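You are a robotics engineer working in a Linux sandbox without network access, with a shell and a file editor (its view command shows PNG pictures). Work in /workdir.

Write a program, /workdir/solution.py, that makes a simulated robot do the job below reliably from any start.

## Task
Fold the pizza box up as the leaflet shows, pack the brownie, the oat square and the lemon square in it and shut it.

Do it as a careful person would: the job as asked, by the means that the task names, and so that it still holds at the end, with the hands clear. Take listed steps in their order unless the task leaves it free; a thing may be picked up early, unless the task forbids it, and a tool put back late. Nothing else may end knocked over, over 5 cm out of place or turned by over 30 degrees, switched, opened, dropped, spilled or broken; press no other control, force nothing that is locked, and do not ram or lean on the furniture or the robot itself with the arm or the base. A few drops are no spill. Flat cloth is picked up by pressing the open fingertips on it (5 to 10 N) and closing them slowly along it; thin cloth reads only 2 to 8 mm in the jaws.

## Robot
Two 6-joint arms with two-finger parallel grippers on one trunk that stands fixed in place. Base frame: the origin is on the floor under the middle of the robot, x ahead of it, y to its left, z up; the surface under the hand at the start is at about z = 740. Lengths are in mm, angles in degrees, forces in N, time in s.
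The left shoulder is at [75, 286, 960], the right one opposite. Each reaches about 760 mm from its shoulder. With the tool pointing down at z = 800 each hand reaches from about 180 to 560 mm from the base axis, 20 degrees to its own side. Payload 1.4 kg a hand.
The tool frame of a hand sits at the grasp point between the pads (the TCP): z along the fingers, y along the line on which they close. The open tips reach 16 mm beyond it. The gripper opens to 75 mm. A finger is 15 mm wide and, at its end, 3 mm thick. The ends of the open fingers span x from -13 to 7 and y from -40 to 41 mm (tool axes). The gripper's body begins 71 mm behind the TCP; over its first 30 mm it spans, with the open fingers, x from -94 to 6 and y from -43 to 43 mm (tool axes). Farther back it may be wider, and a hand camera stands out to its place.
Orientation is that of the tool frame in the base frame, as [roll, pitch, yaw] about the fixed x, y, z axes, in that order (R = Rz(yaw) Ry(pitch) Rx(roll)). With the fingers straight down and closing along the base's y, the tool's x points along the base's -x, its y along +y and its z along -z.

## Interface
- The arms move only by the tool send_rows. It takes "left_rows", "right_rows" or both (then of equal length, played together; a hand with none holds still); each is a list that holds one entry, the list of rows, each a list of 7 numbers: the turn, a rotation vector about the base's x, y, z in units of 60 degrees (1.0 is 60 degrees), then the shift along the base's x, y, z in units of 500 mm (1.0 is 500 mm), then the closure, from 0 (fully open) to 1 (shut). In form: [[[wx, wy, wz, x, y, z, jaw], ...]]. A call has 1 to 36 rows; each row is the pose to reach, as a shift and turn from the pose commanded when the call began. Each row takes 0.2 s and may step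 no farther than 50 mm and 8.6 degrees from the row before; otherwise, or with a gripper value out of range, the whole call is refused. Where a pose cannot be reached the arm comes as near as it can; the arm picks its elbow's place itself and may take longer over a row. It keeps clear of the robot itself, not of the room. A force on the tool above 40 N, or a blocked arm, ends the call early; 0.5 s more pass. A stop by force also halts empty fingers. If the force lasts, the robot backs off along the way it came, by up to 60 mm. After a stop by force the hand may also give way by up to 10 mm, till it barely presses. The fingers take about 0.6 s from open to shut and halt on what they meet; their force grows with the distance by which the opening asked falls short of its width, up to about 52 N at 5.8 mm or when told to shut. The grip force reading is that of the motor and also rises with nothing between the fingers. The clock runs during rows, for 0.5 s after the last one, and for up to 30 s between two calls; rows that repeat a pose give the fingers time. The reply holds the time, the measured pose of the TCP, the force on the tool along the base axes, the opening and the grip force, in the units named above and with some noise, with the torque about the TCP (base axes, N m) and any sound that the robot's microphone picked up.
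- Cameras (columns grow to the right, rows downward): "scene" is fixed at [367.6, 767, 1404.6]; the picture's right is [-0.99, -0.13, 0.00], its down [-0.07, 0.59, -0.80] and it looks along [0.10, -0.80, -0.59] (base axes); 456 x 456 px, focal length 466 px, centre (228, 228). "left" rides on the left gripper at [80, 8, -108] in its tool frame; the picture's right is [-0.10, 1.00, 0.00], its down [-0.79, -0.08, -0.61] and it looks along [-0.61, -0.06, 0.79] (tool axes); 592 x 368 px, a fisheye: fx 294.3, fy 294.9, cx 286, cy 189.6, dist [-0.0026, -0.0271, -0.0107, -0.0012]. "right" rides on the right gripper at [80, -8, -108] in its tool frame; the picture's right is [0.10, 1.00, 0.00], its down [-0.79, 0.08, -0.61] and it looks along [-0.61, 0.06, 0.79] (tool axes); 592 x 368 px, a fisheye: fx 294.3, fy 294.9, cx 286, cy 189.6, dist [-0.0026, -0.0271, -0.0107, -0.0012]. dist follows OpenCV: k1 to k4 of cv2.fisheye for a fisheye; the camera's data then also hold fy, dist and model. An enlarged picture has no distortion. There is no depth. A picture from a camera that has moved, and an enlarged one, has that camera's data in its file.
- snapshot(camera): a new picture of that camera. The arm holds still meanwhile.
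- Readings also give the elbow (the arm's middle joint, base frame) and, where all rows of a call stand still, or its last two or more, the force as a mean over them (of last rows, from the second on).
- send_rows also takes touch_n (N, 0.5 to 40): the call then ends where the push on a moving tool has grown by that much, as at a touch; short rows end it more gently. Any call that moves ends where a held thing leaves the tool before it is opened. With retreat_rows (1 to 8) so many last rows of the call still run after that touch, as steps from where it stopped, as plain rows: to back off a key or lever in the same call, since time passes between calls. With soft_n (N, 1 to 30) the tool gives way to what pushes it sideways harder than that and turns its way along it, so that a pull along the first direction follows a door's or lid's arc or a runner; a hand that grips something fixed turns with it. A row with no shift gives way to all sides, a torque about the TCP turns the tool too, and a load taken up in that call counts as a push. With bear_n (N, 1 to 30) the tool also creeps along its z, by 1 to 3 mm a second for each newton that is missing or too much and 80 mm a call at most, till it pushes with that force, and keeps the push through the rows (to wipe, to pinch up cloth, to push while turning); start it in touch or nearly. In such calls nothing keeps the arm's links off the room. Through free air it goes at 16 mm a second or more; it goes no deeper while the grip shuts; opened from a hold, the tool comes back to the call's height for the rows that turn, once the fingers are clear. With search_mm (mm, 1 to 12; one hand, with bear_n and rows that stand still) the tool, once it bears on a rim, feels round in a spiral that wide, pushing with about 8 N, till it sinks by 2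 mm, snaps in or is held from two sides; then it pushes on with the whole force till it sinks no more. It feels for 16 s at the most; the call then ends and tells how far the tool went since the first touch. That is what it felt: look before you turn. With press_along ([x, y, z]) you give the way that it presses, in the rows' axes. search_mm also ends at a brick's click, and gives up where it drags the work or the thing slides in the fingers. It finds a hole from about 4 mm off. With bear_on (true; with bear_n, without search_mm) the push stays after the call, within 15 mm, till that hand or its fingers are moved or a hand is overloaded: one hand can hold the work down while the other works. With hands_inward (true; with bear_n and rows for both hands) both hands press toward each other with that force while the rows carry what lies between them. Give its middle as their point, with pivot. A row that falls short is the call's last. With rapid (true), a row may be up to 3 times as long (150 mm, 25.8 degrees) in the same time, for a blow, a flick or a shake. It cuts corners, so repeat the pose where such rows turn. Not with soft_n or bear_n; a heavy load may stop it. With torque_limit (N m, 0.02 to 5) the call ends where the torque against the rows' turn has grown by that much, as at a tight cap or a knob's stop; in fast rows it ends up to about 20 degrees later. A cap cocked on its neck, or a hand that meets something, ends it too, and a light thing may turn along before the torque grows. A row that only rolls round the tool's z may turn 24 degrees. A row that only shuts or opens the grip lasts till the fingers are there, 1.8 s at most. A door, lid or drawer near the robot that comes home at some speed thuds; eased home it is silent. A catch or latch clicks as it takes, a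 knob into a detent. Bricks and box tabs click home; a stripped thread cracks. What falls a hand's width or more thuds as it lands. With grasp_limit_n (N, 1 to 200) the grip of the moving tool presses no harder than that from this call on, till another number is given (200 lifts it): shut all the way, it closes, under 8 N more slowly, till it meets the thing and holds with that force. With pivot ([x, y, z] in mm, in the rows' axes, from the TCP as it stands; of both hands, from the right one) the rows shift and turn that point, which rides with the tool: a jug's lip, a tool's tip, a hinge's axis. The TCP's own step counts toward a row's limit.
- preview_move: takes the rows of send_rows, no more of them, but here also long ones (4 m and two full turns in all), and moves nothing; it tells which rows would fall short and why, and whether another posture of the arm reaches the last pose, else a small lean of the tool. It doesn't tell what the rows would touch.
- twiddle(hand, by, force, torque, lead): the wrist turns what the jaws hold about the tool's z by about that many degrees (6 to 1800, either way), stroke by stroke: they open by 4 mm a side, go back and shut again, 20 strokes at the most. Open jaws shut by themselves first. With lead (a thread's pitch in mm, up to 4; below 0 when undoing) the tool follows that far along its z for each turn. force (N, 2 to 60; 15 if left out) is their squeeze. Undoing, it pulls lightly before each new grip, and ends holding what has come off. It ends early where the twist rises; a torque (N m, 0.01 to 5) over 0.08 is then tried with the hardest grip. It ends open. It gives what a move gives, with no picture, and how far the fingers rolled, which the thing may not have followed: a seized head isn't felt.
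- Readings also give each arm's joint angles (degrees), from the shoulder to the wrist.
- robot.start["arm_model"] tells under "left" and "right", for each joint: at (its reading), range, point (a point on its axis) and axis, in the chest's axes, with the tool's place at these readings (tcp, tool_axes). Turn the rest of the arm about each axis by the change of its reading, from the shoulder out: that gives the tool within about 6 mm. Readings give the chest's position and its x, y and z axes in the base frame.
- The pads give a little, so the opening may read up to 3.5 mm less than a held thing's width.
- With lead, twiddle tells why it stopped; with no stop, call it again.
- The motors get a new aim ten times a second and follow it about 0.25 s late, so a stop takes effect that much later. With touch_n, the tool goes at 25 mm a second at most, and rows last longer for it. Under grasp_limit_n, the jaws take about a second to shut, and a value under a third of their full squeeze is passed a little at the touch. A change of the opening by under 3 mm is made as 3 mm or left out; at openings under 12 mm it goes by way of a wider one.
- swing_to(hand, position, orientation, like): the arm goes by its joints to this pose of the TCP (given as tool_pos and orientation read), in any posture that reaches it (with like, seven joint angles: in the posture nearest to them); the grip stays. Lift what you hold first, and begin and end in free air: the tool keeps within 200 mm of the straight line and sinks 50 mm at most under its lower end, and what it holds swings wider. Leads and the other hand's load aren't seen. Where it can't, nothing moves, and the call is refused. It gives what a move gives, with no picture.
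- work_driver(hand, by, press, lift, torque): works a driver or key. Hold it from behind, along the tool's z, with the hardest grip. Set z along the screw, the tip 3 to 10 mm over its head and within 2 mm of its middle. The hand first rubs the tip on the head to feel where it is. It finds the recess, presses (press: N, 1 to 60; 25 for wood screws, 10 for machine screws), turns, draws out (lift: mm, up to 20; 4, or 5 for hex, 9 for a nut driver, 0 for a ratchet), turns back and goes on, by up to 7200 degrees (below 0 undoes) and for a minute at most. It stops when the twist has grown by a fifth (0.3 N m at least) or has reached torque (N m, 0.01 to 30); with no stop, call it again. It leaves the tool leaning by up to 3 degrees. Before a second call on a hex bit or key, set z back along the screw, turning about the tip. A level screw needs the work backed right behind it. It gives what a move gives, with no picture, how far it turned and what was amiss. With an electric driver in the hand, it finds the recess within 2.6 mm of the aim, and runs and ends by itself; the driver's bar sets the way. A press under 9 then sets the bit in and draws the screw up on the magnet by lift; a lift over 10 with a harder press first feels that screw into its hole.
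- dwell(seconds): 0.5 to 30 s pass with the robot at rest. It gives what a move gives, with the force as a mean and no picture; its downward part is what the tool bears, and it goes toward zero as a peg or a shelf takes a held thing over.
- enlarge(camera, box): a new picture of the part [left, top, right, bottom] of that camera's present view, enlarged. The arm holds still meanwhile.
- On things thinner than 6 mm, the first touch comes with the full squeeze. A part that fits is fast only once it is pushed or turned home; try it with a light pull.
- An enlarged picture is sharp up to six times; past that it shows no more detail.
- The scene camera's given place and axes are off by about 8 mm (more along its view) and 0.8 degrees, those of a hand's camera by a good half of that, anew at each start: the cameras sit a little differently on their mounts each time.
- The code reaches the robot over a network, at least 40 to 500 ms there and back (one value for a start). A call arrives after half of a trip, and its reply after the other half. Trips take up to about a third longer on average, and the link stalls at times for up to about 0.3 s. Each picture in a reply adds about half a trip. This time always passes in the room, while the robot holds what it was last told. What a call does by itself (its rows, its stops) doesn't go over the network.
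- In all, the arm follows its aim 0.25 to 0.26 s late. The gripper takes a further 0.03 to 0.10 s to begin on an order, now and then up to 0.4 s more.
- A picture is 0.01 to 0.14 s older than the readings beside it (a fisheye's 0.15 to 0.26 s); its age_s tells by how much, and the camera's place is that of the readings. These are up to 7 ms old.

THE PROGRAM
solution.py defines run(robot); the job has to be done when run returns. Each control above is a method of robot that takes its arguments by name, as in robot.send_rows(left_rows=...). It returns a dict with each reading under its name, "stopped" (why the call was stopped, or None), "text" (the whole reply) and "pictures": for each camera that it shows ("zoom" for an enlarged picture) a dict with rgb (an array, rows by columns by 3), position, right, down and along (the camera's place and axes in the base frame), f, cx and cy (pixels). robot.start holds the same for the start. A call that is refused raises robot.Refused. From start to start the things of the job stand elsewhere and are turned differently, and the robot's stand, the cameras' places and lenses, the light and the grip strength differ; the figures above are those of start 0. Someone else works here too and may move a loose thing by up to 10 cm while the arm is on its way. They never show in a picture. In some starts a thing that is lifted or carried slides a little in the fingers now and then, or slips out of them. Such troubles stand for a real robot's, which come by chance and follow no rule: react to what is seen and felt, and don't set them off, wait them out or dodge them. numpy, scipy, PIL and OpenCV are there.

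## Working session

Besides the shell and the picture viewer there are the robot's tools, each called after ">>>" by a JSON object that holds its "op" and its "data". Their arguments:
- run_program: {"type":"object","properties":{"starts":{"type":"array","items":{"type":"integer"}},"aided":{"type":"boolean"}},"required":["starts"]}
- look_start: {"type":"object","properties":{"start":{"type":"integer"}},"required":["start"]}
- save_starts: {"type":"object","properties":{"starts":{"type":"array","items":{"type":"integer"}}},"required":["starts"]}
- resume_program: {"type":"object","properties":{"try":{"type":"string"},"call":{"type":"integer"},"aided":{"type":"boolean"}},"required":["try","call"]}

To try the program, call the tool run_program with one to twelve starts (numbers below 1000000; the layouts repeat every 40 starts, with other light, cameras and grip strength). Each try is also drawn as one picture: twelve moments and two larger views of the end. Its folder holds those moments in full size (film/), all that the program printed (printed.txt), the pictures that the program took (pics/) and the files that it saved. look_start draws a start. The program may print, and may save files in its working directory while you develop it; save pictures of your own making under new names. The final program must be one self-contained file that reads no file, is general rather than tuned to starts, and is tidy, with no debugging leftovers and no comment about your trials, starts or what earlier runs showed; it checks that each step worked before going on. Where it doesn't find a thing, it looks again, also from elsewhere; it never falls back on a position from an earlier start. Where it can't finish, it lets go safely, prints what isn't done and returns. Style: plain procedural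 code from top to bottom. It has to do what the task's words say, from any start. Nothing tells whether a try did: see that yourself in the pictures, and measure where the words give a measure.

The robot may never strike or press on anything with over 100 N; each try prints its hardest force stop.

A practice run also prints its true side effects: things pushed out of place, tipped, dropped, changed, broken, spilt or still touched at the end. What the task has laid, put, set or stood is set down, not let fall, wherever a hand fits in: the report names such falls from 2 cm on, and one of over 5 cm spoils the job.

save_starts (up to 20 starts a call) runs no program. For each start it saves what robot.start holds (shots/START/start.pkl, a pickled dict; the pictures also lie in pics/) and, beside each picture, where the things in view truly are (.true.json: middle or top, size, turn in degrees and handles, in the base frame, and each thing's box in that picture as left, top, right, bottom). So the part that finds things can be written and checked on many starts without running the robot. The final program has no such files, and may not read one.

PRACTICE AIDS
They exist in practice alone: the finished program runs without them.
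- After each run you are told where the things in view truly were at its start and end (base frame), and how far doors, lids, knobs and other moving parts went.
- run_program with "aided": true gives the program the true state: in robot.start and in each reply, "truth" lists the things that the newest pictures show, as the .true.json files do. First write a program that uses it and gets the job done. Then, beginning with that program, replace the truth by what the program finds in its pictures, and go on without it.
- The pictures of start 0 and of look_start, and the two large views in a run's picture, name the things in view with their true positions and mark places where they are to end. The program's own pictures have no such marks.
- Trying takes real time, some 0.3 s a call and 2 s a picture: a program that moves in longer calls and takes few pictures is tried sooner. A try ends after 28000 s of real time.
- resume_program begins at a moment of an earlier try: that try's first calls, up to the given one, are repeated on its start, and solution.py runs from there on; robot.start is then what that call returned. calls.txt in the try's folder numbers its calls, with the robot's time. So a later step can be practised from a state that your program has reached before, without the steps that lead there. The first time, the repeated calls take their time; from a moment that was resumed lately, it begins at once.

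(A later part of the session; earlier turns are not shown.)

>>> {"op": "run_program", "data": {"starts": [53,57,48,40,45,49,59,66,71,78], "aided": true}}

```text
start 53: the program ran to its end; ended at 1314 s after 527 calls; force stops 1, the hardest at 40 N; side effects: bake box inner is still touched; picture: runs/071_start53/film.png
truly, at the start (base frame, mm): pizza box middle [309.0, 126.0, 741.0], turned -96.0 degrees; brownie middle [392.0, -90.0, 761.0], turned 91.0 degrees; pizza box inside top [310.0, 126.0, 743.0], turned -96.0 degrees; oat square middle [302.0, -86.0, 761.0], turned 81.0 degrees; lemon square middle [212.0, -82.0, 761.0], turned 90.0 degrees; serving board middle [302.0, -86.0, 746.0], turned 87.0 degrees; pizza box right side middle [299.0, 27.0, 741.0], turned to -0.0 degrees (shut 90.0, open 0.0); pizza box left side middle [319.0, 226.0, 741.0], turned to -0.0 degrees (shut 90.0, open 0.0); pizza box back wall middle [413.0, 116.0, 741.0], turned to -0.0 degrees (shut 90.0, open 0.0); pizza box front wall middle [204.0, 137.0, 741.0], turned to -0.0 degrees (shut 90.0, open 0.0); pizza box wall top middle [177.0, 139.0, 741.0], turned to -0.0 degrees (shut 90.0, open 0.0); pizza box right back ear middle [403.0, 16.0, 741.0], turned to 0.0 degrees (shut 90.0, open 0.0); pizza box left back ear middle [423.0, 215.0, 741.0], turned to 0.0 degrees (shut 90.0, open 0.0); pizza box right front ear middle [192.0, 37.0, 741.0], turned to -0.0 degrees (shut 90.0, open 0.0); pizza box left front ear middle [212.0, 236.0, 741.0], turned to -0.0 degrees (shut 90.0, open 0.0); pizza box inner wall middle [151.0, 142.0, 741.0], turned to 0.0 degrees (shut 90.0, open 0.0)
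truly, at the end (base frame, mm): pizza box middle [257.0, 172.0, 742.0], turned -90.0 degrees; brownie middle [392.0, -90.0, 761.0], turned 91.0 degrees; pizza box inside top [259.0, 172.0, 743.0], turned -90.0 degrees; oat square middle [302.0, -86.0, 761.0], turned 81.0 degrees; lemon square middle [212.0, -82.0, 761.0], turned 90.0 degrees; pizza box right lid wing middle [466.0, 83.0, 742.0], turned to 0.1 degrees (shut 90.0, open 0.0); pizza box right back ear middle [339.0, 118.0, 769.0], turned to 83.2 degrees (shut 90.0, open 0.0); pizza box lid middle [462.0, 173.0, 741.0], turned to 0.0 degrees (shut 90.0, open 0.0); pizza box lid flap middle [534.0, 174.0, 760.0], turned to 103.1 degrees (shut 90.0, open 0.0); pizza box back wall middle [362.0, 173.0, 742.0], turned to -0.0 degrees (shut 90.0, open 0.0); pizza box right side middle [258.0, 92.0, 765.0], turned to 81.4 degrees (shut 90.0, open 0.0); pizza box left back ear middle [337.0, 233.0, 773.0], turned to 86.3 degrees (shut 90.0, open 0.0); serving board middle [302.0, -86.0, 746.0], turned 87.0 degrees; blue tray middle [314.0, -438.0, 755.0], turned -90.0 degrees; pizza box left lid wing middle [465.0, 263.0, 742.0], turned to 0.2 degrees (shut 90.0, open 0.0); pizza box right front ear middle [178.0, 120.0, 769.0], turned to 88.5 degrees (shut 90.0, open 0.0)
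truly, parts that move: pizza box right side turns from 90 (shut) to 0 (open) degrees: -0 at the start, -0 to 145.4 on the way, 81.4 at the end; pizza box left side turns from 90 (shut) to 0 (open) degrees: -0 at the start, -0 to 143.7 on the way, 68.8 at the end; pizza box back wall turns from 90 (shut) to 0 (open) degrees: -0 at the start, -1.7 to 1.3 on the way, -0 at the end; pizza box front wall turns from 90 (shut) to 0 (open) degrees: -0 at the start, -0.2 to 117.4 on the way, 69.8 at the end; pizza box wall top turns from 90 (shut) to 0 (open) degrees: -0 at the start, -0.1 to 68.9 on the way, 35.4 at the end; pizza box right back ear turns from 90 (shut) to 0 (open) degrees: 0 at the start, -21.3 to 161.4 on the way, 83.2 at the end; pizza box left back ear turns from 90 (shut) to 0 (open) degrees: 0 at the start, -17.4 to 165.8 on the way, 86.3 at the end; pizza box right front ear turns from 90 (shut) to 0 (open) degrees: -0 at the start, -20.9 to 163.8 on the way, 88.5 at the end

start 57: the program ran to its end; ended at 503 s after 194 calls; force stops 0; side effects: none; picture: runs/071_start57/film.png
truly, at the start (base frame, mm): pizza box middle [313.0, 240.0, 741.0], turned -108.0 degrees; brownie middle [542.0, -64.0, 761.0], turned 157.0 degrees; pizza box inside top [315.0, 239.0, 743.0], turned -108.0 degrees; oat square middle [501.0, -144.0, 761.0], turned 147.0 degrees; lemon square middle [460.0, -224.0, 761.0], turned 156.0 degrees; pizza box right side middle [283.0, 145.0, 741.0], turned to -0.0 degrees (shut 90.0, open 0.0); blue tray middle [314.0, -438.0, 755.0], turned -90.0 degrees; pizza box right back ear middle [382.0, 113.0, 741.0], turned to 0.0 degrees (shut 90.0, open 0.0); soap dispenser middle [444.0, -615.0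, 789.0], turned -90.0 degrees; pizza box back wall middle [414.0, 208.0, 741.0], turned to -0.0 degrees (shut 90.0, open 0.0); pizza box right front ear middle [181.0, 178.0, 741.0], turned to -0.0 degrees (shut 90.0, open 0.0); sponge rack middle [214.0, -650.0, 769.0], turned -87.0 degrees; pizza box front wall middle [213.0, 272.0, 741.0], turned to -0.0 degrees (shut 90.0, open 0.0); tidy base middle [324.0, -700.0, 754.0], turned -90.0 degrees; pizza box right lid wing middle [484.0, 90.0, 741.0], turned to 0.0 degrees (shut 90.0, open 0.0); pizza box wall top middle [188.0, 280.0, 741.0], turned to -0.0 degrees (shut 90.0, open 0.0)
truly, at the end (base frame, mm): pizza box middle [355.0, 256.0, 741.0], turned -109.0 degrees; brownie middle [542.0, -64.0, 761.0], turned 157.0 degrees; pizza box inside top [357.0, 255.0, 743.0], turned -109.0 degrees; oat square middle [501.0, -144.0, 761.0], turned 147.0 degrees; lemon square middle [460.0, -224.0, 761.0], turned 156.0 degrees; pizza box left side middle [381.0, 332.0, 765.0], turned to 80.1 degrees (shut 90.0, open 0.0); pizza box right side middle [330.0, 182.0, 765.0], turned to 86.9 degrees (shut 90.0, open 0.0); pizza box left back ear middle [481.0, 304.0, 764.0], turned to -11.4 degrees (shut 90.0, open 0.0); pizza box right back ear middle [427.0, 144.0, 765.0], turned to -10.8 degrees (shut 90.0, open 0.0); pizza box back wall middle [455.0, 222.0, 741.0], turned to 0.0 degrees (shut 90.0, open 0.0); pizza box left front ear middle [282.0, 372.0, 764.0], turned to -11.0 degrees (shut 90.0, open 0.0); pizza box front wall middle [255.0, 290.0, 742.0], turned to 0.4 degrees (shut 90.0, open 0.0); pizza box right front ear middle [227.0, 212.0, 765.0], turned to -10.5 degrees (shut 90.0, open 0.0); mineral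 cartridge middle [374.0, 445.0, 790.0], turned -90.0 degrees; pizza box wall top middle [230.0, 298.0, 742.0], turned to -0.0 degrees (shut 90.0, open 0.0); carbon cartridge middle [289.0, 445.0, 790.0], turned -90.0 degrees
truly, parts that move: pizza box right side turns from 90 (shut) to 0 (open) degrees: -0 at the start, -0 to 147 on the way, 86.9 at the end; pizza box right back ear turns from 90 (shut) to 0 (open) degrees: 0 at the start, -25.4 to 0.7 on the way, -10.8 at the end; pizza box back wall turns from 90 (shut) to 0 (open) degrees: -0 at the start, -0 to 0.2 on the way, 0 at the end; pizza box right front ear turns from 90 (shut) to 0 (open) degrees: -0 at the start, -25 to 0.7 on the way, -10.5 at the end; pizza box front wall turns from 90 (shut) to 0 (open) degrees: -0 at the start, -0 to 0.5 on the way, 0.4 at the end; pizza box right lid wing turns from 90 (shut) to 0 (open) degrees: 0 at the start, 0 to 0.1 on the way, 0.1 at the end; pizza box wall top turns from 90 (shut) to 0 (open) degrees: -0 at the start, -0.1 to -0 on the way, -0 at the end; pizza box lid turns from 90 (shut) to 0 (open) degrees: 0 at the start, -0.1 to 0.1 on the way, -0.1 at the end

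start 48: the program ran to its end; ended at 2218 s after 780 calls; force stops 1, the hardest at 40 N; side effects: none; picture: runs/071_start48/film.png
truly, at the start (base frame, mm): pizza box middle [405.0, 111.0, 741.0], turned -84.0 degrees; brownie middle [446.0, -175.0, 761.0], turned -52.0 degrees; pizza box inside top [407.0, 111.0, 743.0], turned -84.0 degrees; oat square middle [521.0, -125.0, 761.0], turned -62.0 degrees; lemon square middle [596.0, -75.0, 761.0], turned -53.0 degrees; pizza box left side middle [394.0, 210.0, 741.0], turned to -0.0 degrees (shut 90.0, open 0.0); pizza box left front ear middle [288.0, 199.0, 741.0], turned to -0.0 degrees (shut 90.0, open 0.0); blue tray middle [414.0, -488.0, 755.0], turned -90.0 degrees; pizza box front wall middle [300.0, 99.0, 741.0], turned to -0.0 degrees (shut 90.0, open 0.0); pizza box wall top middle [274.0, 97.0, 741.0], turned to -0.0 degrees (shut 90.0, open 0.0); pizza box inner wall middle [247.0, 94.0, 741.0], turned to -0.0 degrees (shut 90.0, open 0.0); pizza box left back ear middle [498.0, 222.0, 741.0], turned to 0.0 degrees (shut 90.0, open 0.0); sponge rack middle [314.0, -700.0, 769.0], turned -87.0 degrees; pizza box back wall middle [510.0, 122.0, 741.0], turned to -0.0 degrees (shut 90.0, open 0.0); pizza box right side middle [416.0, 11.0, 741.0], turned to -0.0 degrees (shut 90.0, open 0.0); pizza box right front ear middle [309.0, 0.0, 741.0], turned to -0.0 degrees (shut 90.0, open 0.0)
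truly, at the end (base frame, mm): pizza box middle [307.0, 156.0, 741.0], turned -74.0 degrees; brownie middle [446.0, -175.0, 761.0], turned -52.0 degrees; pizza box inside top [309.0, 156.0, 743.0], turned -74.0 degrees; oat square middle [521.0, -125.0, 761.0], turned -62.0 degrees; lemon square middle [596.0, -75.0, 761.0], turned -53.0 degrees; pizza box right lid wing middle [532.0, 127.0, 742.0], turned to 0.8 degrees (shut 90.0, open 0.0); pizza box lid middle [504.0, 213.0, 741.0], turned to 0.0 degrees (shut 90.0, open 0.0); pizza box lid flap middle [573.0, 233.0, 760.0], turned to 103.1 degrees (shut 90.0, open 0.0); pizza box right back ear middle [399.0, 125.0, 770.0], turned to 86.3 degrees (shut 90.0, open 0.0); pizza box back wall middle [408.0, 185.0, 741.0], turned to -0.0 degrees (shut 90.0, open 0.0); pizza box left back ear middle [370.0, 230.0, 768.0], turned to 83.4 degrees (shut 90.0, open 0.0); pizza box right side middle [329.0, 78.0, 765.0], turned to 78.7 degrees (shut 90.0, open 0.0); pizza box left lid wing middle [482.0, 300.0, 742.0], turned to 0.2 degrees (shut 90.0, open 0.0); serving board middle [521.0, -125.0, 746.0], turned -56.0 degrees; pizza box left side middle [285.0, 232.0, 765.0], turned to 83.2 degrees (shut 90.0, open 0.0); sediment cartridge middle [559.0, 395.0, 790.0], turned -90.0 degrees
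truly, parts that move: pizza box left side turns from 90 (shut) to 0 (open) degrees: -0 at the start, -0 to 144.7 on the way, 83.2 at the end; pizza box left front ear turns from 90 (shut) to 0 (open) degrees: -0 at the start, -18.9 to 164.6 on the way, 85.9 at the end; pizza box front wall turns from 90 (shut) to 0 (open) degrees: -0 at the start, -0.1 to 93.9 on the way, 61.6 at the end; pizza box wall top turns from 90 (shut) to 0 (open) degrees: -0 at the start, -0.1 to 23.4 on the way, 13.4 at the end; pizza box inner wall turns from 90 (shut) to 0 (open) degrees: -0 at the start, -0 to 10 on the way, 1.4 at the end; pizza box left back ear turns from 90 (shut) to 0 (open) degrees: 0 at the start, -19.3 to 164.2 on the way, 83.4 at the end; pizza box back wall turns from 90 (shut) to 0 (open) degrees: -0 at the start, -1.7 to 5.2 on the way, -0 at the end; pizza box right side turns from 90 (shut) to 0 (open) degrees: -0 at the start, -0 to 142.7 on the way, 78.7 at the end

start 40: the program ran to its end; ended at 1548 s after 560 calls; force stops 0; side effects: oat square broken; picture: runs/071_start40/film.png
truly, at the start (base frame, mm): pizza box middle [409.0, 74.0, 741.0], turned -52.0 degrees; brownie middle [450.0, -248.0, 761.0], turned -69.0 degrees; pizza box inside top [411.0, 75.0, 743.0], turned -52.0 degrees; oat square middle [536.0, -222.0, 761.0], turned -79.0 degrees; lemon square middle [622.0, -196.0, 761.0], turned -70.0 degrees; pizza box left side middle [348.0, 153.0, 741.0], turned to -0.0 degrees (shut 90.0, open 0.0); pizza box left front ear middle [263.0, 87.0, 741.0], turned to -0.0 degrees (shut 90.0, open 0.0); pizza box front wall middle [326.0, 9.0, 741.0], turned to -0.0 degrees (shut 90.0, open 0.0); pizza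 box wall top middle [305.0, -7.0, 741.0], turned to -0.0 degrees (shut 90.0, open 0.0); pizza box left back ear middle [430.0, 217.0, 741.0], turned to 0.0 degrees (shut 90.0, open 0.0); pizza box inner wall middle [284.0, -24.0, 741.0], turned to -0.0 degrees (shut 90.0, open 0.0); pizza box right front ear middle [386.0, -71.0, 741.0], turned to -0.0 degrees (shut 90.0, open 0.0); pizza box back wall middle [492.0, 138.0, 741.0], turned to -0.0 degrees (shut 90.0, open 0.0); pizza box right side middle [471.0, -5.0, 741.0], turned to -0.0 degrees (shut 90.0, open 0.0); serving board middle [536.0, -222.0, 746.0], turned -73.0 degrees; carbon cartridge middle [439.0, 345.0, 790.0], turned -90.0 degrees
truly, at the end (base frame, mm): pizza box middle [421.0, 124.0, 741.0], turned -89.0 degrees; brownie middle [451.0, 159.0, 752.0], turned 0.0 degrees; pizza box inside top [423.0, 124.0, 743.0], turned -89.0 degrees; oat square middle [395.0, 125.0, 752.0], turned 1.0 degrees; lemon square middle [452.0, 90.0, 752.0], turned 0.0 degrees; seal ring middle [399.0, 493.0, 762.0], turned -90.0 degrees; carbon cartridge middle [439.0, 345.0, 790.0], turned -91.0 degrees; seal ring middle [399.0, 585.0, 762.0], turned -90.0 degrees; seal board middle [399.0, 585.0, 750.0], turned -90.0 degrees; mineral cartridge middle [524.0, 345.0, 790.0], turned -90.0 degrees; pizza box left side middle [420.0, 201.0, 765.0], turned to 88.7 degrees (shut 90.0, open 0.0); blue tray middle [464.0, -538.0, 755.0], turned -90.0 degrees; pizza box wall top middle [343.0, 123.0, 789.0], turned to 75.2 degrees (shut 90.0, open 0.0); serving board middle [536.0, -222.0, 746.0], turned -73.0 degrees; pizza box front wall middle [339.0, 123.0, 765.0], turned to 89.6 degrees (shut 90.0, open 0.0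); pizza box inner wall middle [346.0, 123.0, 767.0], turned to 103.6 degrees (shut 90.0, open 0.0)
truly, parts that move: pizza box left side turns from 90 (shut) to 0 (open) degrees: -0 at the start, -0 to 145.3 on the way, 88.7 at the end; pizza box left front ear turns from 90 (shut) to 0 (open) degrees: -0 at the start, -19.9 to 164.9 on the way, 89.6 at the end; pizza box front wall turns from 90 (shut) to 0 (open) degrees: -0 at the start, -6.6 to 90.9 on the way, 89.6 at the end; pizza box wall top turns from 90 (shut) to 0 (open) degrees: -0 at the start, -0.1 to 94.5 on the way, 75.2 at the end; pizza box left back ear turns from 90 (shut) to 0 (open) degrees: 0 at the start, -20.3 to 165.3 on the way, 89.5 at the end; pizza box inner wall turns from 90 (shut) to 0 (open) degrees: -0 at the start, -0.1 to 108.7 on the way, 103.6 at the end; pizza box right front ear turns from 90 (shut) to 0 (open) degrees: -0 at the start, -33.8 to 164.5 on the way, 89.6 at the end; pizza box back wall turns from 90 (shut) to 0 (open) degrees: -0 at the start, -1.7 to 75.5 on the way, 30.5 at the end

start 45: the program ran to its end; ended at 1720 s after 695 calls; force stops 6, the hardest at 40 N; side effects: wf carbon tipped; wf carbon was pushed out of place; picture: runs/071_start45/film.png
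truly, at the start (base frame, mm): pizza box middle [356.0, 114.0, 741.0], turned -95.0 degrees; brownie middle [549.0, -105.0, 761.0], turned 153.0 degrees; pizza box inside top [357.0, 114.0, 743.0], turned -95.0 degrees; oat square middle [503.0, -183.0, 761.0], turned 143.0 degrees; lemon square middle [458.0, -260.0, 761.0], turned 152.0 degrees; pizza box front wall middle [251.0, 124.0, 741.0], turned to -0.0 degrees (shut 90.0, open 0.0); pizza box wall top middle [224.0, 126.0, 741.0], turned to -0.0 degrees (shut 90.0, open 0.0); pizza box right side middle [346.0, 14.0, 741.0], turned to 0.0 degrees (shut 90.0, open 0.0); pizza box left side middle [365.0, 214.0, 741.0], turned to -0.0 degrees (shut 90.0, open 0.0); pizza box right front ear middle [239.0, 25.0, 741.0], turned to -0.0 degrees (shut 90.0, open 0.0); pizza box inner wall middle [198.0, 129.0, 741.0], turned to -0.0 degrees (shut 90.0, open 0.0); pizza box left front ear middle [258.0, 224.0, 741.0], turned to -0.0 degrees (shut 90.0, open 0.0); pizza box back wall middle [460.0, 104.0, 741.0], turned to -0.0 degrees (shut 90.0, open 0.0); pizza box right back ear middle [450.0, 4.0, 741.0], turned to 0.0 degrees (shut 90.0, open 0.0); pizza box left back ear middle [469.0, 203.0, 741.0], turned to 0.0 degrees (shut 90.0, open 0.0); serving board middle [503.0, -183.0, 746.0], turned 149.0 degrees
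truly, at the end (base frame, mm): pizza box middle [374.0, 152.0, 741.0], turned -91.0 degrees; brownie middle [345.0, 148.0, 752.0], turned -179.0 degrees; pizza box inside top [375.0, 152.0, 743.0], turned -91.0 degrees; oat square middle [404.0, 183.0, 752.0], turned 180.0 degrees; lemon square middle [402.0, 112.0, 752.0], turned 179.0 degrees; seal ring middle [349.0, 493.0, 762.0], turned -90.0 degrees; carbon cartridge middle [347.0, 347.0, 759.0], turned -30.0 degrees; seal board middle [349.0, 585.0, 750.0], turned -90.0 degrees; mineral cartridge middle [474.0, 345.0, 790.0], turned -90.0 degrees; pizza box left side middle [375.0, 229.0, 765.0], turned to 89.4 degrees (shut 90.0, open 0.0); blue tray middle [414.0, -538.0, 755.0], turned -90.0 degrees; filter base middle [510.0, 585.0, 774.0], turned -90.0 degrees; pizza box wall top middle [295.0, 153.0, 789.0], turned to 79.6 degrees (shut 90.0, open 0.0); pizza box front wall middle [292.0, 154.0, 765.0], turned to 89.5 degrees (shut 90.0, open 0.0); sediment cartridge middle [559.0, 345.0, 790.0], turned -90.0 degrees; serving board middle [504.0, -183.0, 746.0], turned 149.0 degrees
truly, parts that move: pizza box front wall turns from 90 (shut) to 0 (open) degrees: -0 at the start, -4.5 to 91.8 on the way, 89.5 at the end; pizza box wall top turns from 90 (shut) to 0 (open) degrees: -0 at the start, -0.1 to 89.1 on the way, 79.6 at the end; pizza box right side turns from 90 (shut) to 0 (open) degrees: 0 at the start, 0 to 145.7 on the way, 88.9 at the end; pizza box left side turns from 90 (shut) to 0 (open) degrees: -0 at the start, -0 to 142 on the way, 89.4 at the end; pizza box right front ear turns from 90 (shut) to 0 (open) degrees: -0 at the start, -21.3 to 165.7 on the way, 89.6 at the end;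 pizza box inner wall turns from 90 (shut) to 0 (open) degrees: -0 at the start, -5.4 to 104.9 on the way, 99.4 at the end; pizza box left front ear turns from 90 (shut) to 0 (open) degrees: -0 at the start, -17.4 to 164.3 on the way, 89.6 at the end; pizza box back wall turns from 90 (shut) to 0 (open) degrees: -0 at the start, -1.6 to 70.5 on the way, 29.8 at the end

start 49: the program ran to its end; ended at 488 s after 176 calls; force stops 1, the hardest at 40 N; side effects: none; picture: runs/071_start49/film.png
truly, at the start (base frame, mm): pizza box middle [440.0, 198.0, 741.0], turned -76.0 degrees; brownie middle [303.0, -113.0, 761.0], turned -55.0 degrees; pizza box inside top [442.0, 198.0, 743.0], turned -76.0 degrees; oat square middle [380.0, -67.0, 761.0], turned -65.0 degrees; lemon square middle [457.0, -21.0, 761.0], turned -56.0 degrees; serving board middle [380.0, -67.0, 746.0], turned -59.0 degrees; pizza box left front ear middle [311.0, 268.0, 741.0], turned to -0.0 degrees (shut 90.0, open 0.0); pizza box front wall middle [338.0, 172.0, 741.0], turned to -0.0 degrees (shut 90.0, open 0.0); pizza box right front ear middle [360.0, 75.0, 741.0], turned to -0.0 degrees (shut 90.0, open 0.0); pizza box wall top middle [312.0, 165.0, 741.0], turned to -0.0 degrees (shut 90.0, open 0.0); pizza box inner wall middle [286.0, 159.0, 741.0], turned to 0.0 degrees (shut 90.0, open 0.0); pizza box left side middle [415.0, 295.0, 741.0], turned to -0.0 degrees (shut 90.0, open 0.0); carbon cartridge middle [339.0, 445.0, 790.0], turned -90.0 degrees; mineral cartridge middle [424.0, 445.0, 790.0], turned -90.0 degrees; pizza box right side middle [464.0, 101.0, 741.0], turned to -0.0 degrees (shut 90.0, open 0.0); pizza box left back ear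 middle [517.0, 320.0, 741.0], turned to 0.0 degrees (shut 90.0, open 0.0)
truly, at the end (base frame, mm): pizza box middle [441.0, 203.0, 741.0], turned -73.0 degrees; brownie middle [303.0, -113.0, 761.0], turned -55.0 degrees; pizza box inside top [443.0, 204.0, 743.0], turned -73.0 degrees; oat square middle [380.0, -67.0, 761.0], turned -65.0 degrees; lemon square middle [457.0, -21.0, 761.0], turned -56.0 degrees; pizza box left side middle [417.0, 283.0, 764.0], turned to 74.1 degrees (shut 90.0, open 0.0); pizza box left back ear middle [514.0, 320.0, 762.0], turned to -17.6 degrees (shut 90.0, open 0.0); pizza box back wall middle [542.0, 234.0, 741.0], turned to -0.0 degrees (shut 90.0, open 0.0); pizza box right side middle [463.0, 129.0, 765.0], turned to 86.4 degrees (shut 90.0, open 0.0); pizza box left front ear middle [313.0, 260.0, 762.0], turned to -16.0 degrees (shut 90.0, open 0.0); pizza box right back ear middle [564.0, 155.0, 765.0], turned to -7.8 degrees (shut 90.0, open 0.0); pizza box front wall middle [340.0, 173.0, 742.0], turned to 0.5 degrees (shut 90.0, open 0.0); mineral cartridge middle [424.0, 445.0, 790.0], turned -90.0 degrees; sediment cartridge middle [509.0, 445.0, 790.0], turned -90.0 degrees; pizza box wall top middle [314.0, 165.0, 742.0], turned to -0.1 degrees (shut 90.0, open 0.0); pizza box right front ear middle [362.0, 94.0, 765.0], turned to -7.5 degrees (shut 90.0, open 0.0)
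truly, parts that move: pizza box left front ear turns from 90 (shut) to 0 (open) degrees: -0 at the start, -44.8 to -0 on the way, -16 at the end; pizza box front wall turns from 90 (shut) to 0 (open) degrees: -0 at the start, -0 to 0.7 on the way, 0.5 at the end; pizza box right front ear turns from 90 (shut) to 0 (open) degrees: -0 at the start, -23 to 0.3 on the way, -7.5 at the end; pizza box wall top turns from 90 (shut) to 0 (open) degrees: -0 at the start, -0.1 to -0 on the way, -0.1 at the end; pizza box inner wall turns from 90 (shut) to 0 (open) degrees: 0 at the start, -0.1 to 0 on the way, -0.1 at the end; pizza box left side turns from 90 (shut) to 0 (open) degrees: -0 at the start, -0 to 153.3 on the way, 74.1 at the end; pizza box right side turns from 90 (shut) to 0 (open) degrees: -0 at the start, -0 to 146.5 on the way, 86.4 at the end; pizza box left back ear turns from 90 (shut) to 0 (open) degrees: 0 at the start, -45.3 to 0.1 on the way, -17.6 at the end

start 59: the program ran to its end; ended at 463 s after 179 calls; force stops 0; side effects: none; picture: runs/071_start59/film.png
truly, at the start (base frame, mm): pizza box middle [318.0, 107.0, 741.0], turned -108.0 degrees; brownie middle [317.0, -175.0, 761.0], turned -81.0 degrees; pizza box inside top [319.0, 106.0, 743.0], turned -108.0 degrees; oat square middle [407.0, -168.0, 761.0], turned -91.0 degrees; lemon square middle [497.0, -161.0, 761.0], turned -82.0 degrees; pizza box right side middle [287.0, 11.0, 741.0], turned to -0.0 degrees (shut 90.0, open 0.0); pizza box front wall middle [218.0, 139.0, 741.0], turned to -0.0 degrees (shut 90.0, open 0.0); pizza box right front ear middle [185.0, 45.0, 741.0], turned to -0.0 degrees (shut 90.0, open 0.0); pizza box wall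 top middle [192.0, 148.0, 741.0], turned to -0.0 degrees (shut 90.0, open 0.0); serving board middle [407.0, -168.0, 746.0], turned -85.0 degrees; pizza box inner wall middle [167.0, 156.0, 741.0], turned to 0.0 degrees (shut 90.0, open 0.0); pizza box left side middle [349.0, 202.0, 741.0], turned to -0.0 degrees (shut 90.0, open 0.0); pizza box left front ear middle [247.0, 235.0, 741.0], turned to -0.0 degrees (shut 90.0, open 0.0); pizza box right back ear middle [386.0, -21.0, 741.0], turned to 0.0 degrees (shut 90.0, open 0.0); pizza box back wall middle [418.0, 74.0, 741.0], turned to -0.0 degrees (shut 90.0, open 0.0); pizza box left back ear middle [448.0, 169.0, 741.0], turned to 0.0 degrees (shut 90.0, open 0.0)
truly, at the end (base frame, mm): pizza box middle [387.0, 154.0, 742.0], turned -86.0 degrees; brownie middle [317.0, -175.0, 761.0], turned -81.0 degrees; pizza box inside top [389.0, 154.0, 743.0], turned -86.0 degrees; oat square middle [407.0, -168.0, 761.0], turned -91.0 degrees; lemon square middle [497.0, -161.0, 761.0], turned -82.0 degrees; pizza box left side middle [382.0, 229.0, 765.0], turned to 92.3 degrees (shut 90.0, open 0.0); pizza box left back ear middle [481.0, 250.0, 766.0], turned to -32.5 degrees (shut 90.0, open 0.0); pizza box back wall middle [492.0, 161.0, 742.0], turned to -0.0 degrees (shut 90.0, open 0.0); pizza box right side middle [393.0, 78.0, 765.0], turned to 91.6 degrees (shut 90.0, open 0.0); sediment cartridge middle [459.0, 345.0, 790.0], turned -90.0 degrees; mineral cartridge middle [374.0, 345.0, 790.0], turned -90.0 degrees; pizza box right back ear middle [494.0, 71.0, 765.0], turned to -33.4 degrees (shut 90.0, open 0.0); pizza box left front ear middle [277.0, 236.0, 766.0], turned to -29.3 degrees (shut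 90.0, open 0.0); gooseneck spout middle [551.0, 345.0, 841.0], turned -90.0 degrees; pizza box front wall middle [282.0, 146.0, 742.0], turned to 0.4 degrees (shut 90.0, open 0.0); carbon cartridge middle [289.0, 345.0, 790.0], turned -90.0 degrees
truly, parts that move: pizza box right side turns from 90 (shut) to 0 (open) degrees: -0 at the start, -0 to 159.8 on the way, 91.6 at the end; pizza box front wall turns from 90 (shut) to 0 (open) degrees: -0 at the start, -0 to 0.7 on the way, 0.4 at the end; pizza box right front ear turns from 90 (shut) to 0 (open) degrees: -0 at the start, -65.3 to 0.4 on the way, -33 at the end; pizza box wall top turns from 90 (shut) to 0 (open) degrees: -0 at the start, -0.1 to -0 on the way, 0 at the end; pizza box inner wall turns from 90 (shut) to 0 (open) degrees: 0 at the start, 0 to 0.1 on the way, 0.1 at the end; pizza box left side turns from 90 (shut) to 0 (open) degrees: -0 at the start, -0 to 157.8 on the way, 92.3 at the end; pizza box left front ear turns from 90 (shut) to 0 (open) degrees: -0 at the start, -58.9 to 0.7 on the way, -29.3 at the end; pizza box right back ear turns from 90 (shut) to 0 (open) degrees: 0 at the start, -65.6 to 0.7 on the way, -33.4 at the end

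start 66: the program ran to its end; ended at 1351 s after 464 calls; force stops 0; side effects: none; picture: runs/071_start66/film.png
truly, at the start (base frame, mm): pizza box middle [379.0, 68.0, 741.0], turned -85.0 degrees; brownie middle [440.0, -284.0, 761.0], turned -40.0 degrees; pizza box inside top [381.0, 68.0, 743.0], turned -85.0 degrees; oat square middle [502.0, -219.0, 761.0], turned -50.0 degrees; lemon square middle [565.0, -154.0, 761.0], turned -41.0 degrees; pizza box front wall middle [274.0, 58.0, 741.0], turned to -0.0 degrees (shut 90.0, open 0.0); pizza box left side middle [370.0, 168.0, 741.0], turned to 0.0 degrees (shut 90.0, open 0.0); pizza box left front ear middle [263.0, 158.0, 741.0], turned to -0.0 degrees (shut 90.0, open 0.0); pizza box wall top middle [248.0, 56.0, 741.0], turned to -0.0 degrees (shut 90.0, open 0.0); pizza box inner wall middle [221.0, 53.0, 741.0], turned to -0.0 degrees (shut 90.0, open 0.0); serving board middle [502.0, -219.0, 746.0], turned -44.0 degrees; pizza box right side middle [389.0, -32.0, 741.0], turned to 0.0 degrees (shut 90.0, open 0.0); pizza box right front ear middle [282.0, -42.0, 741.0], turned to -0.0 degrees (shut 90.0, open 0.0); pizza box back wall middle [484.0, 78.0, 741.0], turned to -0.0 degrees (shut 90.0, open 0.0); pizza box left back ear middle [474.0, 178.0, 741.0], turned to 0.0 degrees (shut 90.0, open 0.0); pizza box right back ear middle [493.0, -21.0, 741.0], turned to 0.0 degrees (shut 90.0, open 0.0)
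truly, at the end (base frame, mm): pizza box middle [268.0, 137.0, 741.0], turned -92.0 degrees; brownie middle [440.0, -284.0, 761.0], turned -40.0 degrees; pizza box inside top [269.0, 137.0, 743.0], turned -92.0 degrees; oat square middle [502.0, -219.0, 761.0], turned -50.0 degrees; lemon square middle [565.0, -154.0, 761.0], turned -41.0 degrees; seal ring middle [399.0, 493.0, 762.0], turned -90.0 degrees; carbon cartridge middle [439.0, 345.0, 790.0], turned -90.0 degrees; seal ring middle [399.0, 585.0, 762.0], turned -90.0 degrees; seal board middle [399.0, 585.0, 750.0], turned -90.0 degrees; pizza box left side middle [270.0, 216.0, 765.0], turned to 84.1 degrees (shut 90.0, open 0.0); pizza box left front ear middle [188.0, 189.0, 768.0], turned to 85.0 degrees (shut 90.0, open 0.0); mineral cartridge middle [524.0, 345.0, 790.0], turned -90.0 degrees; pizza box left back ear middle [350.0, 187.0, 768.0], turned to 84.0 degrees (shut 90.0, open 0.0); pizza box inner wall middle [177.0, 140.0, 799.0], turned to 32.0 degrees (shut 90.0, open 0.0); serving board middle [502.0, -219.0, 746.0], turned -44.0 degrees; pizza box wall top middle [158.0, 140.0, 781.0], turned to 57.7 degrees (shut 90.0, open 0.0)
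truly, parts that move: pizza box front wall turns from 90 (shut) to 0 (open) degrees: -0 at the start, -0.1 to 91.1 on the way, 52.2 at the end; pizza box left side turns from 90 (shut) to 0 (open) degrees: 0 at the start, 0 to 153.6 on the way, 84.1 at the end; pizza box left front ear turns from 90 (shut) to 0 (open) degrees: -0 at the start, -45.4 to 164.3 on the way, 85 at the end; pizza box wall top turns from 90 (shut) to 0 (open) degrees: -0 at the start, -0.2 to 98.4 on the way, 57.7 at the end; pizza box inner wall turns from 90 (shut) to 0 (open) degrees: -0 at the start, -4.6 to 63.1 on the way, 32 at the end; pizza box right side turns from 90 (shut) to 0 (open) degrees: 0 at the start, 0 to 144.7 on the way, 82.5 at the end; pizza box right front ear turns from 90 (shut) to 0 (open) degrees: -0 at the start, -18.6 to 164.5 on the way, 84.7 at the end; pizza box back wall turns from 90 (shut) to 0 (open) degrees: -0 at the start, -1.7 to 1.4 on the way, -0.4 at the end

start 71: the program ran to its end; ended at 1642 s after 589 calls; force stops 1, the hardest at 40 N; side effects: none; picture: runs/071_start71/film.png
truly, at the start (base frame, mm): pizza box middle [345.0, 261.0, 741.0], turned -98.0 degrees; brownie middle [495.0, 29.0, 761.0], turned -130.0 degrees; pizza box inside top [347.0, 261.0, 743.0], turned -98.0 degrees; oat square middle [559.0, -33.0, 761.0], turned -140.0 degrees; lemon square middle [624.0, -96.0, 761.0], turned -131.0 degrees; blue tray middle [364.0, -388.0, 755.0], turned -90.0 degrees; pizza box back wall middle [449.0, 245.0, 741.0], turned to -0.0 degrees (shut 90.0, open 0.0); pizza box left side middle [360.0, 360.0, 741.0], turned to -0.0 degrees (shut 90.0, open 0.0); pizza box right side middle [330.0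, 162.0, 741.0], turned to -0.0 degrees (shut 90.0, open 0.0); pizza box front wall middle [241.0, 276.0, 741.0], turned to -0.0 degrees (shut 90.0, open 0.0); pizza box left back ear middle [463.0, 344.0, 741.0], turned to 0.0 degrees (shut 90.0, open 0.0); pizza box right back ear middle [434.0, 147.0, 741.0], turned to 0.0 degrees (shut 90.0, open 0.0); pizza box wall top middle [214.0, 280.0, 741.0], turned to -0.0 degrees (shut 90.0, open 0.0); pizza box left front ear middle [254.0, 376.0, 741.0], turned to -0.0 degrees (shut 90.0, open 0.0); pizza box right front ear middle [224.0, 178.0, 741.0], turned to -0.0 degrees (shut 90.0, open 0.0); pizza box inner wall middle [188.0, 284.0, 741.0], turned to -0.0 degrees (shut 90.0, open 0.0)
truly, at the end (base frame, mm): pizza box middle [301.0, 216.0, 741.0], turned -76.0 degrees; brownie middle [495.0, 29.0, 761.0], turned -130.0 degrees; pizza box inside top [303.0, 217.0, 743.0], turned -76.0 degrees; oat square middle [559.0, -33.0, 761.0], turned -140.0 degrees; lemon square middle [624.0, -96.0, 761.0], turned -131.0 degrees; pizza box right lid wing middle [525.0, 178.0, 742.0], turned to 0.2 degrees (shut 90.0, open 0.0); pizza box right back ear middle [393.0, 181.0, 770.0], turned to 83.7 degrees (shut 90.0, open 0.0); pizza box lid middle [501.0, 265.0, 741.0], turned to 0.0 degrees (shut 90.0, open 0.0); pizza box lid flap middle [571.0, 282.0, 760.0], turned to 103.1 degrees (shut 90.0, open 0.0); pizza box back wall middle [403.0, 241.0, 741.0], turned to -0.0 degrees (shut 90.0, open 0.0); serving board middle [559.0, -33.0, 746.0], turned -134.0 degrees; pizza box right side middle [320.0, 137.0, 765.0], turned to 76.9 degrees (shut 90.0, open 0.0); pizza box left back ear middle [365.0, 291.0, 771.0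], turned to 87.1 degrees (shut 90.0, open 0.0); pizza box left lid wing middle [482.0, 353.0, 742.0], turned to 0.2 degrees (shut 90.0, open 0.0); blue tray middle [364.0, -388.0, 755.0], turned -90.0 degrees; pizza box right front ear middle [235.0, 145.0, 771.0], turned to 85.4 degrees (shut 90.0, open 0.0)
truly, parts that move: pizza box back wall turns from 90 (shut) to 0 (open) degrees: -0 at the start, -1.7 to 1.3 on the way, -0 at the end; pizza box left side turns from 90 (shut) to 0 (open) degrees: -0 at the start, -0 to 146.2 on the way, 73.8 at the end; pizza box right side turns from 90 (shut) to 0 (open) degrees: -0 at the start, -0 to 140.3 on the way, 76.9 at the end; pizza box front wall turns from 90 (shut) to 0 (open) degrees: -0 at the start, -0.1 to 94.7 on the way, 61.2 at the end; pizza box left back ear turns from 90 (shut) to 0 (open) degrees: 0 at the start, -23.3 to 164.4 on the way, 87.1 at the end; pizza box right back ear turns from 90 (shut) to 0 (open) degrees: 0 at the start, -10.7 to 163.3 on the way, 83.7 at the end; pizza box wall top turns from 90 (shut) to 0 (open) degrees: -0 at the start, -0.1 to 25 on the way, 16.6 at the end; pizza box left front ear turns from 90 (shut) to 0 (open) degrees: -0 at the start, -22.9 to 164.8 on the way, 87.8 at the end

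start 78: the program ran to its end; ended at 1835 s after 656 calls; force stops 1, the hardest at 40 N; side effects: wf mineral tipped; wf mineral was pushed out of place; picture: runs/071_start78/film.png
truly, at the start (base frame, mm): pizza box middle [420.0, 211.0, 741.0], turned -76.0 degrees; brownie middle [557.0, -205.0, 761.0], turned 18.0 degrees; pizza box inside top [422.0, 211.0, 743.0], turned -76.0 degrees; oat square middle [535.0, -118.0, 761.0], turned 8.0 degrees; lemon square middle [512.0, -31.0, 761.0], turned 17.0 degrees; blue tray middle [364.0, -438.0, 755.0], turned -90.0 degrees; pizza box front wall middle [318.0, 186.0, 741.0], turned to -0.0 degrees (shut 90.0, open 0.0); pizza box wall top middle [292.0, 179.0, 741.0], turned to -0.0 degrees (shut 90.0, open 0.0); pizza box left front ear middle [292.0, 282.0, 741.0], turned to -0.0 degrees (shut 90.0, open 0.0); pizza box inner wall middle [266.0, 173.0, 741.0], turned to 0.0 degrees (shut 90.0, open 0.0); pizza box left side middle [396.0, 308.0, 741.0], turned to -0.0 degrees (shut 90.0, open 0.0); pizza box right front ear middle [340.0, 88.0, 741.0], turned to -0.0 degrees (shut 90.0, open 0.0); soap dispenser middle [494.0, -615.0, 789.0], turned -90.0 degrees; pizza box right side middle [444.0, 113.0, 741.0], turned to -0.0 degrees (shut 90.0, open 0.0); sponge rack middle [264.0, -650.0, 769.0], turned -87.0 degrees; carbon cartridge middle [339.0, 445.0, 790.0], turned -90.0 degrees
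truly, at the end (base frame, mm): pizza box middle [153.0, 176.0, 741.0], turned -99.0 degrees; brownie middle [177.0, 134.0, 752.0], turned 78.0 degrees; oat square middle [189.0, 205.0, 752.0], turned 78.0 degrees; pizza box right lid wing middle [317.0, 70.0, 823.0], turned to 69.2 degrees (shut 90.0, open 0.0); carbon cartridge middle [339.0, 446.0, 790.0], turned -90.0 degrees; pizza box lid flap middle [385.0, 139.0, 864.0], turned to 103.7 degrees (shut 90.0, open 0.0); pizza box lid middle [337.0, 146.0, 808.0], turned to 6.0 degrees (shut 90.0, open 0.0); seal ring middle [299.0, 593.0, 762.0], turned -90.0 degrees; pizza box right back ear middle [224.0, 114.0, 765.0], turned to 85.7 degrees (shut 90.0, open 0.0); mineral cartridge middle [395.0, 442.0, 759.0], turned -52.0 degrees; pizza box right side middle [141.0, 101.0, 765.0], turned to 89.6 degrees (shut 90.0, open 0.0); pizza box back wall middle [254.0, 160.0, 753.0], turned to 28.6 degrees (shut 90.0, open 0.0); pizza box left lid wing middle [343.0, 225.0, 823.0], turned to 67.4 degrees (shut 90.0, open 0.0); seal ring middle [299.0, 685.0, 762.0], turned -90.0 degrees; seal board middle [299.0, 685.0, 750.0], turned -90.0 degrees; pizza box left back ear middle [241.0, 213.0, 765.0], turned to 85.0 degrees (shut 90.0, open 0.0)
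truly, parts that move: pizza box front wall turns from 90 (shut) to 0 (open) degrees: -0 at the start, -11.2 to 90.6 on the way, 89.4 at the end; pizza box wall top turns from 90 (shut) to 0 (open) degrees: -0 at the start, -0.1 to 96.2 on the way, 81.9 at the end; pizza box left front ear turns from 90 (shut) to 0 (open) degrees: -0 at the start, -43.2 to 164.7 on the way, 89.6 at the end; pizza box inner wall turns from 90 (shut) to 0 (open) degrees: 0 at the start, -0.1 to 111.1 on the way, 97.2 at the end; pizza box left side turns from 90 (shut) to 0 (open) degrees: -0 at the start, -0 to 152.8 on the way, 89.7 at the end; pizza box right front ear turns from 90 (shut) to 0 (open) degrees: -0 at the start, -43.9 to 166.8 on the way, 89.6 at the end; pizza box right side turns from 90 (shut) to 0 (open) degrees: -0 at the start, -0 to 153.1 on the way, 89.6 at the end; pizza box back wall turns from 90 (shut) to 0 (open) degrees: -0 at the start, -1.7 to 73.5 on the way, 28.6 at the end
```

```bash
cd /workdir; cat dev/sum2.py | head -40; python3 dev/sum2.py 071 1-1 | cut -c1-900
```

```text
#!/usr/bin/env python3
# very compact: sum2.py RUN first-last [starts]
import sys,glob,re
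a,b=map(int,sys.argv[2].split('-'))
for d in sorted(glob.glob('/workdir/runs/%s_*'%sys.argv[1])):
    if sys.argv[3:] and d.split('start')[1] not in sys.argv[3:]: continue
    o=['['+d.split('_')[-1][5:]+']'];step=-1;names='finding,folding the s,folding the e,locking,creasing,raising,packing,shutting'.split(',')
    for l in open(d+'/out.txt'):
        w=l.split()
        if len(w)<2 or w[1]=='.': continue
        if w[1]=='=====':
            step=[i for i,n in enumerate(names) if n in l][0]
            if a<=step<=b: o.append(f'|{step}@{w[0]}')
        if not a<=step<=b: continue
        if w[1]=='planned': o.append(w[0]+w[2][0]+('' if float(w[4])>10 else '('+w[4]+')'))
        elif w[1]=='drag': o.append('D')
        elif w[1]=='look':
            p=re.findall(r' ([a-z]+)(-?\d+)(?:/(-?\d+))?',' '+' '.join(x for x in l.split('|')[0].split()[3:] if x[0] not in 'qd'))
            o.append(('BAD'+w[4][2:]+w[5] if 'BAD' in l else '')+('{'+','.join(n+(c if c and abs(int(c)-int(e))<5 else e+('/'+c if c else '')) for n,e,c in p)+'}' if p else ''))
        elif w[1]=='glance':
            if w[3]!='ok': o.append('MOVED')
        elif w[1]=='PRINT': o.append(w[0]+'!'+('40N' if 'force on' in l else ' '.join(w[3:12])))
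        elif w[0]=='!!':
            if 'click' in l: o.append('click'*l.count('click'))
        elif w[1]=='end': o.append(' '.join(w[:4]))
        elif 'Error' in l or 'Unfinished:' in l: o.append(l.strip()[-70:])
    print(' '.join(x for x in o if x))
[40] |1@46 46r {ls7} 56r {ls38} 74r {ls57} 81r {ls74} 88r {ls86} 96l {rs7} 107l {rs39} 125l {rs58} 132l {rs75} D 146l BAD.65d-2,0,0{rs106/89,rfe-1/-14,rbe-0/-15}
[45] |1@47 47l 59!40N {ls26} 64l {ls40} 74l 77!40N {ls41} 82l 85!40N {ls42} D 97l 101!40N {ls42} 106l {ls56} 113l 116!40N {ls56} 121l {ls75} 128l {ls83} 136l {rs4} 146l {rs40} 164l 167!40N {rs40} 172l {rs56} 179l {rs74} 186l {rs86}
[48] |1@46 46l {ls36} 65l {ls58} 72l {ls75} 79l {ls86} 87l {rs0} 97l {rs0} 107l {rs36} 125l {rs56} 132l {rs73} 139l {rs84} 147l {rs85}
[49] |1@46 46l {ls2} 57l {ls40} 75l 79!40N {ls48} 84l {ls58} 91l {ls74} 98l BAD.69d-4,2,-1{ls111/90,lfe-1/-22,lbe-1/-22} 106l {ls112/90,lfe-1/-22,lbe-0/-22,rs36} 124l {ls112/90,lfe-1/-22,lbe-1/-22,rs57} 131l {ls112/90,lfe-1/-22,lbe-1/-22,rs74} 138l {ls112/90,lfe-1/-22,lbe-1/-22,rs87}
[53] |1@46 D 54l {ls36} 72l {ls58} 79l {ls76} 86l {ls85} 94l BAD.88d0,2,-1{rs0/9} 104l {rs38} 122l {rs58} D 136l {rs75} 143l {rs86,rbe-3/-9}
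[57] |1@46 D 54l {ls0} 64l {ls0} 74l {ls37} 92l {ls58} 99l {ls75} 106l BAD.67d-1,0,-0{ls111/87,lfe-1/-11,lbe-1/-12} 114l {ls111/87,lfe-1/-11,lbe-1/-12,rs7} 124l {ls111/87,lfe-1/-11,lbe-1/-11,rs37} 142l {ls111/87,lfe-1/-11,lbe-1/-11,rs58} 149l {ls111/87,lfe-1/-11,lbe-1/-11,rs77} 156l {ls111/86,lfe-1/-11,lbe-1/-11,rs87,rfe0/-10,rbe0/-11}
[59] |1@46 D 54l {ls37} 72l {ls59} 79l {ls77} 86l BAD.70d-1,-0,-0{ls110/92,lfe-1/-32,lbe0/-33} 94l {ls110/92,lfe-1/-32,lbe0/-33,rs11} 104l {ls110/92,lfe-1/-32,lbe0/-32,rs39} 122l {ls109/92,lfe-3/-32,lbe-0/-32,rs60} 129l {ls109/92,lfe-3/-32,lbe-0/-32,rs76} 136l BAD.71d-2,1,0{ls109/92,lfe-3/-32,lbe-0/-32,rs111/93,rfe1/-34,rbe1/-34}
[66] |1@46 46l {ls32} 65l {ls36} 72l {ls56} 79l {ls75} 86l {ls90,lfe-1/-22,lbe-0/-22} 94l {lfe-3/-22,lbe-1/-22,rs38} 112l {lfe-3/-21,lbe-1/-22,rs53} 119l {lfe-3/-21,lbe-1/-22,rs76} 126l {lfe-3/-21,lbe-1/-22,rs83} 134l {lfe-3/-21,lbe-2/-22,rs86}
[71] |1@46 46l {ls2} 57l {ls38} 75l {ls58} 82l {ls74} 89l {ls86,lfe-1/-10} 97l {rs4} 107l {rs37} 125l {rs58} 132l {rs76} 139l {rs82} 147l {rs84} 155l BAD.15d-71,24,-6{rs85,rfe-2/-7,rbe-1/-8} {rs85}
[78] |1@47 47l {ls36} 66l {ls56} 73l {ls74} 80l 84!40N {ls74} 89l {ls90,lfe-0/-20,lbe-1/-20} 97l {lfe-0/-20,lbe-1/-20,rs4} 107l {lfe-1/-20,lbe-2/-20,rs40} 125l {lfe-1/-20,lbe-2/-20,rs58} 132l {lfe-1/-20,lbe-2/-20,rs72} 141l {lfe-1/-20,lbe-2/-20,rs90,rfe-0/-21,rbe-1/-21}
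```

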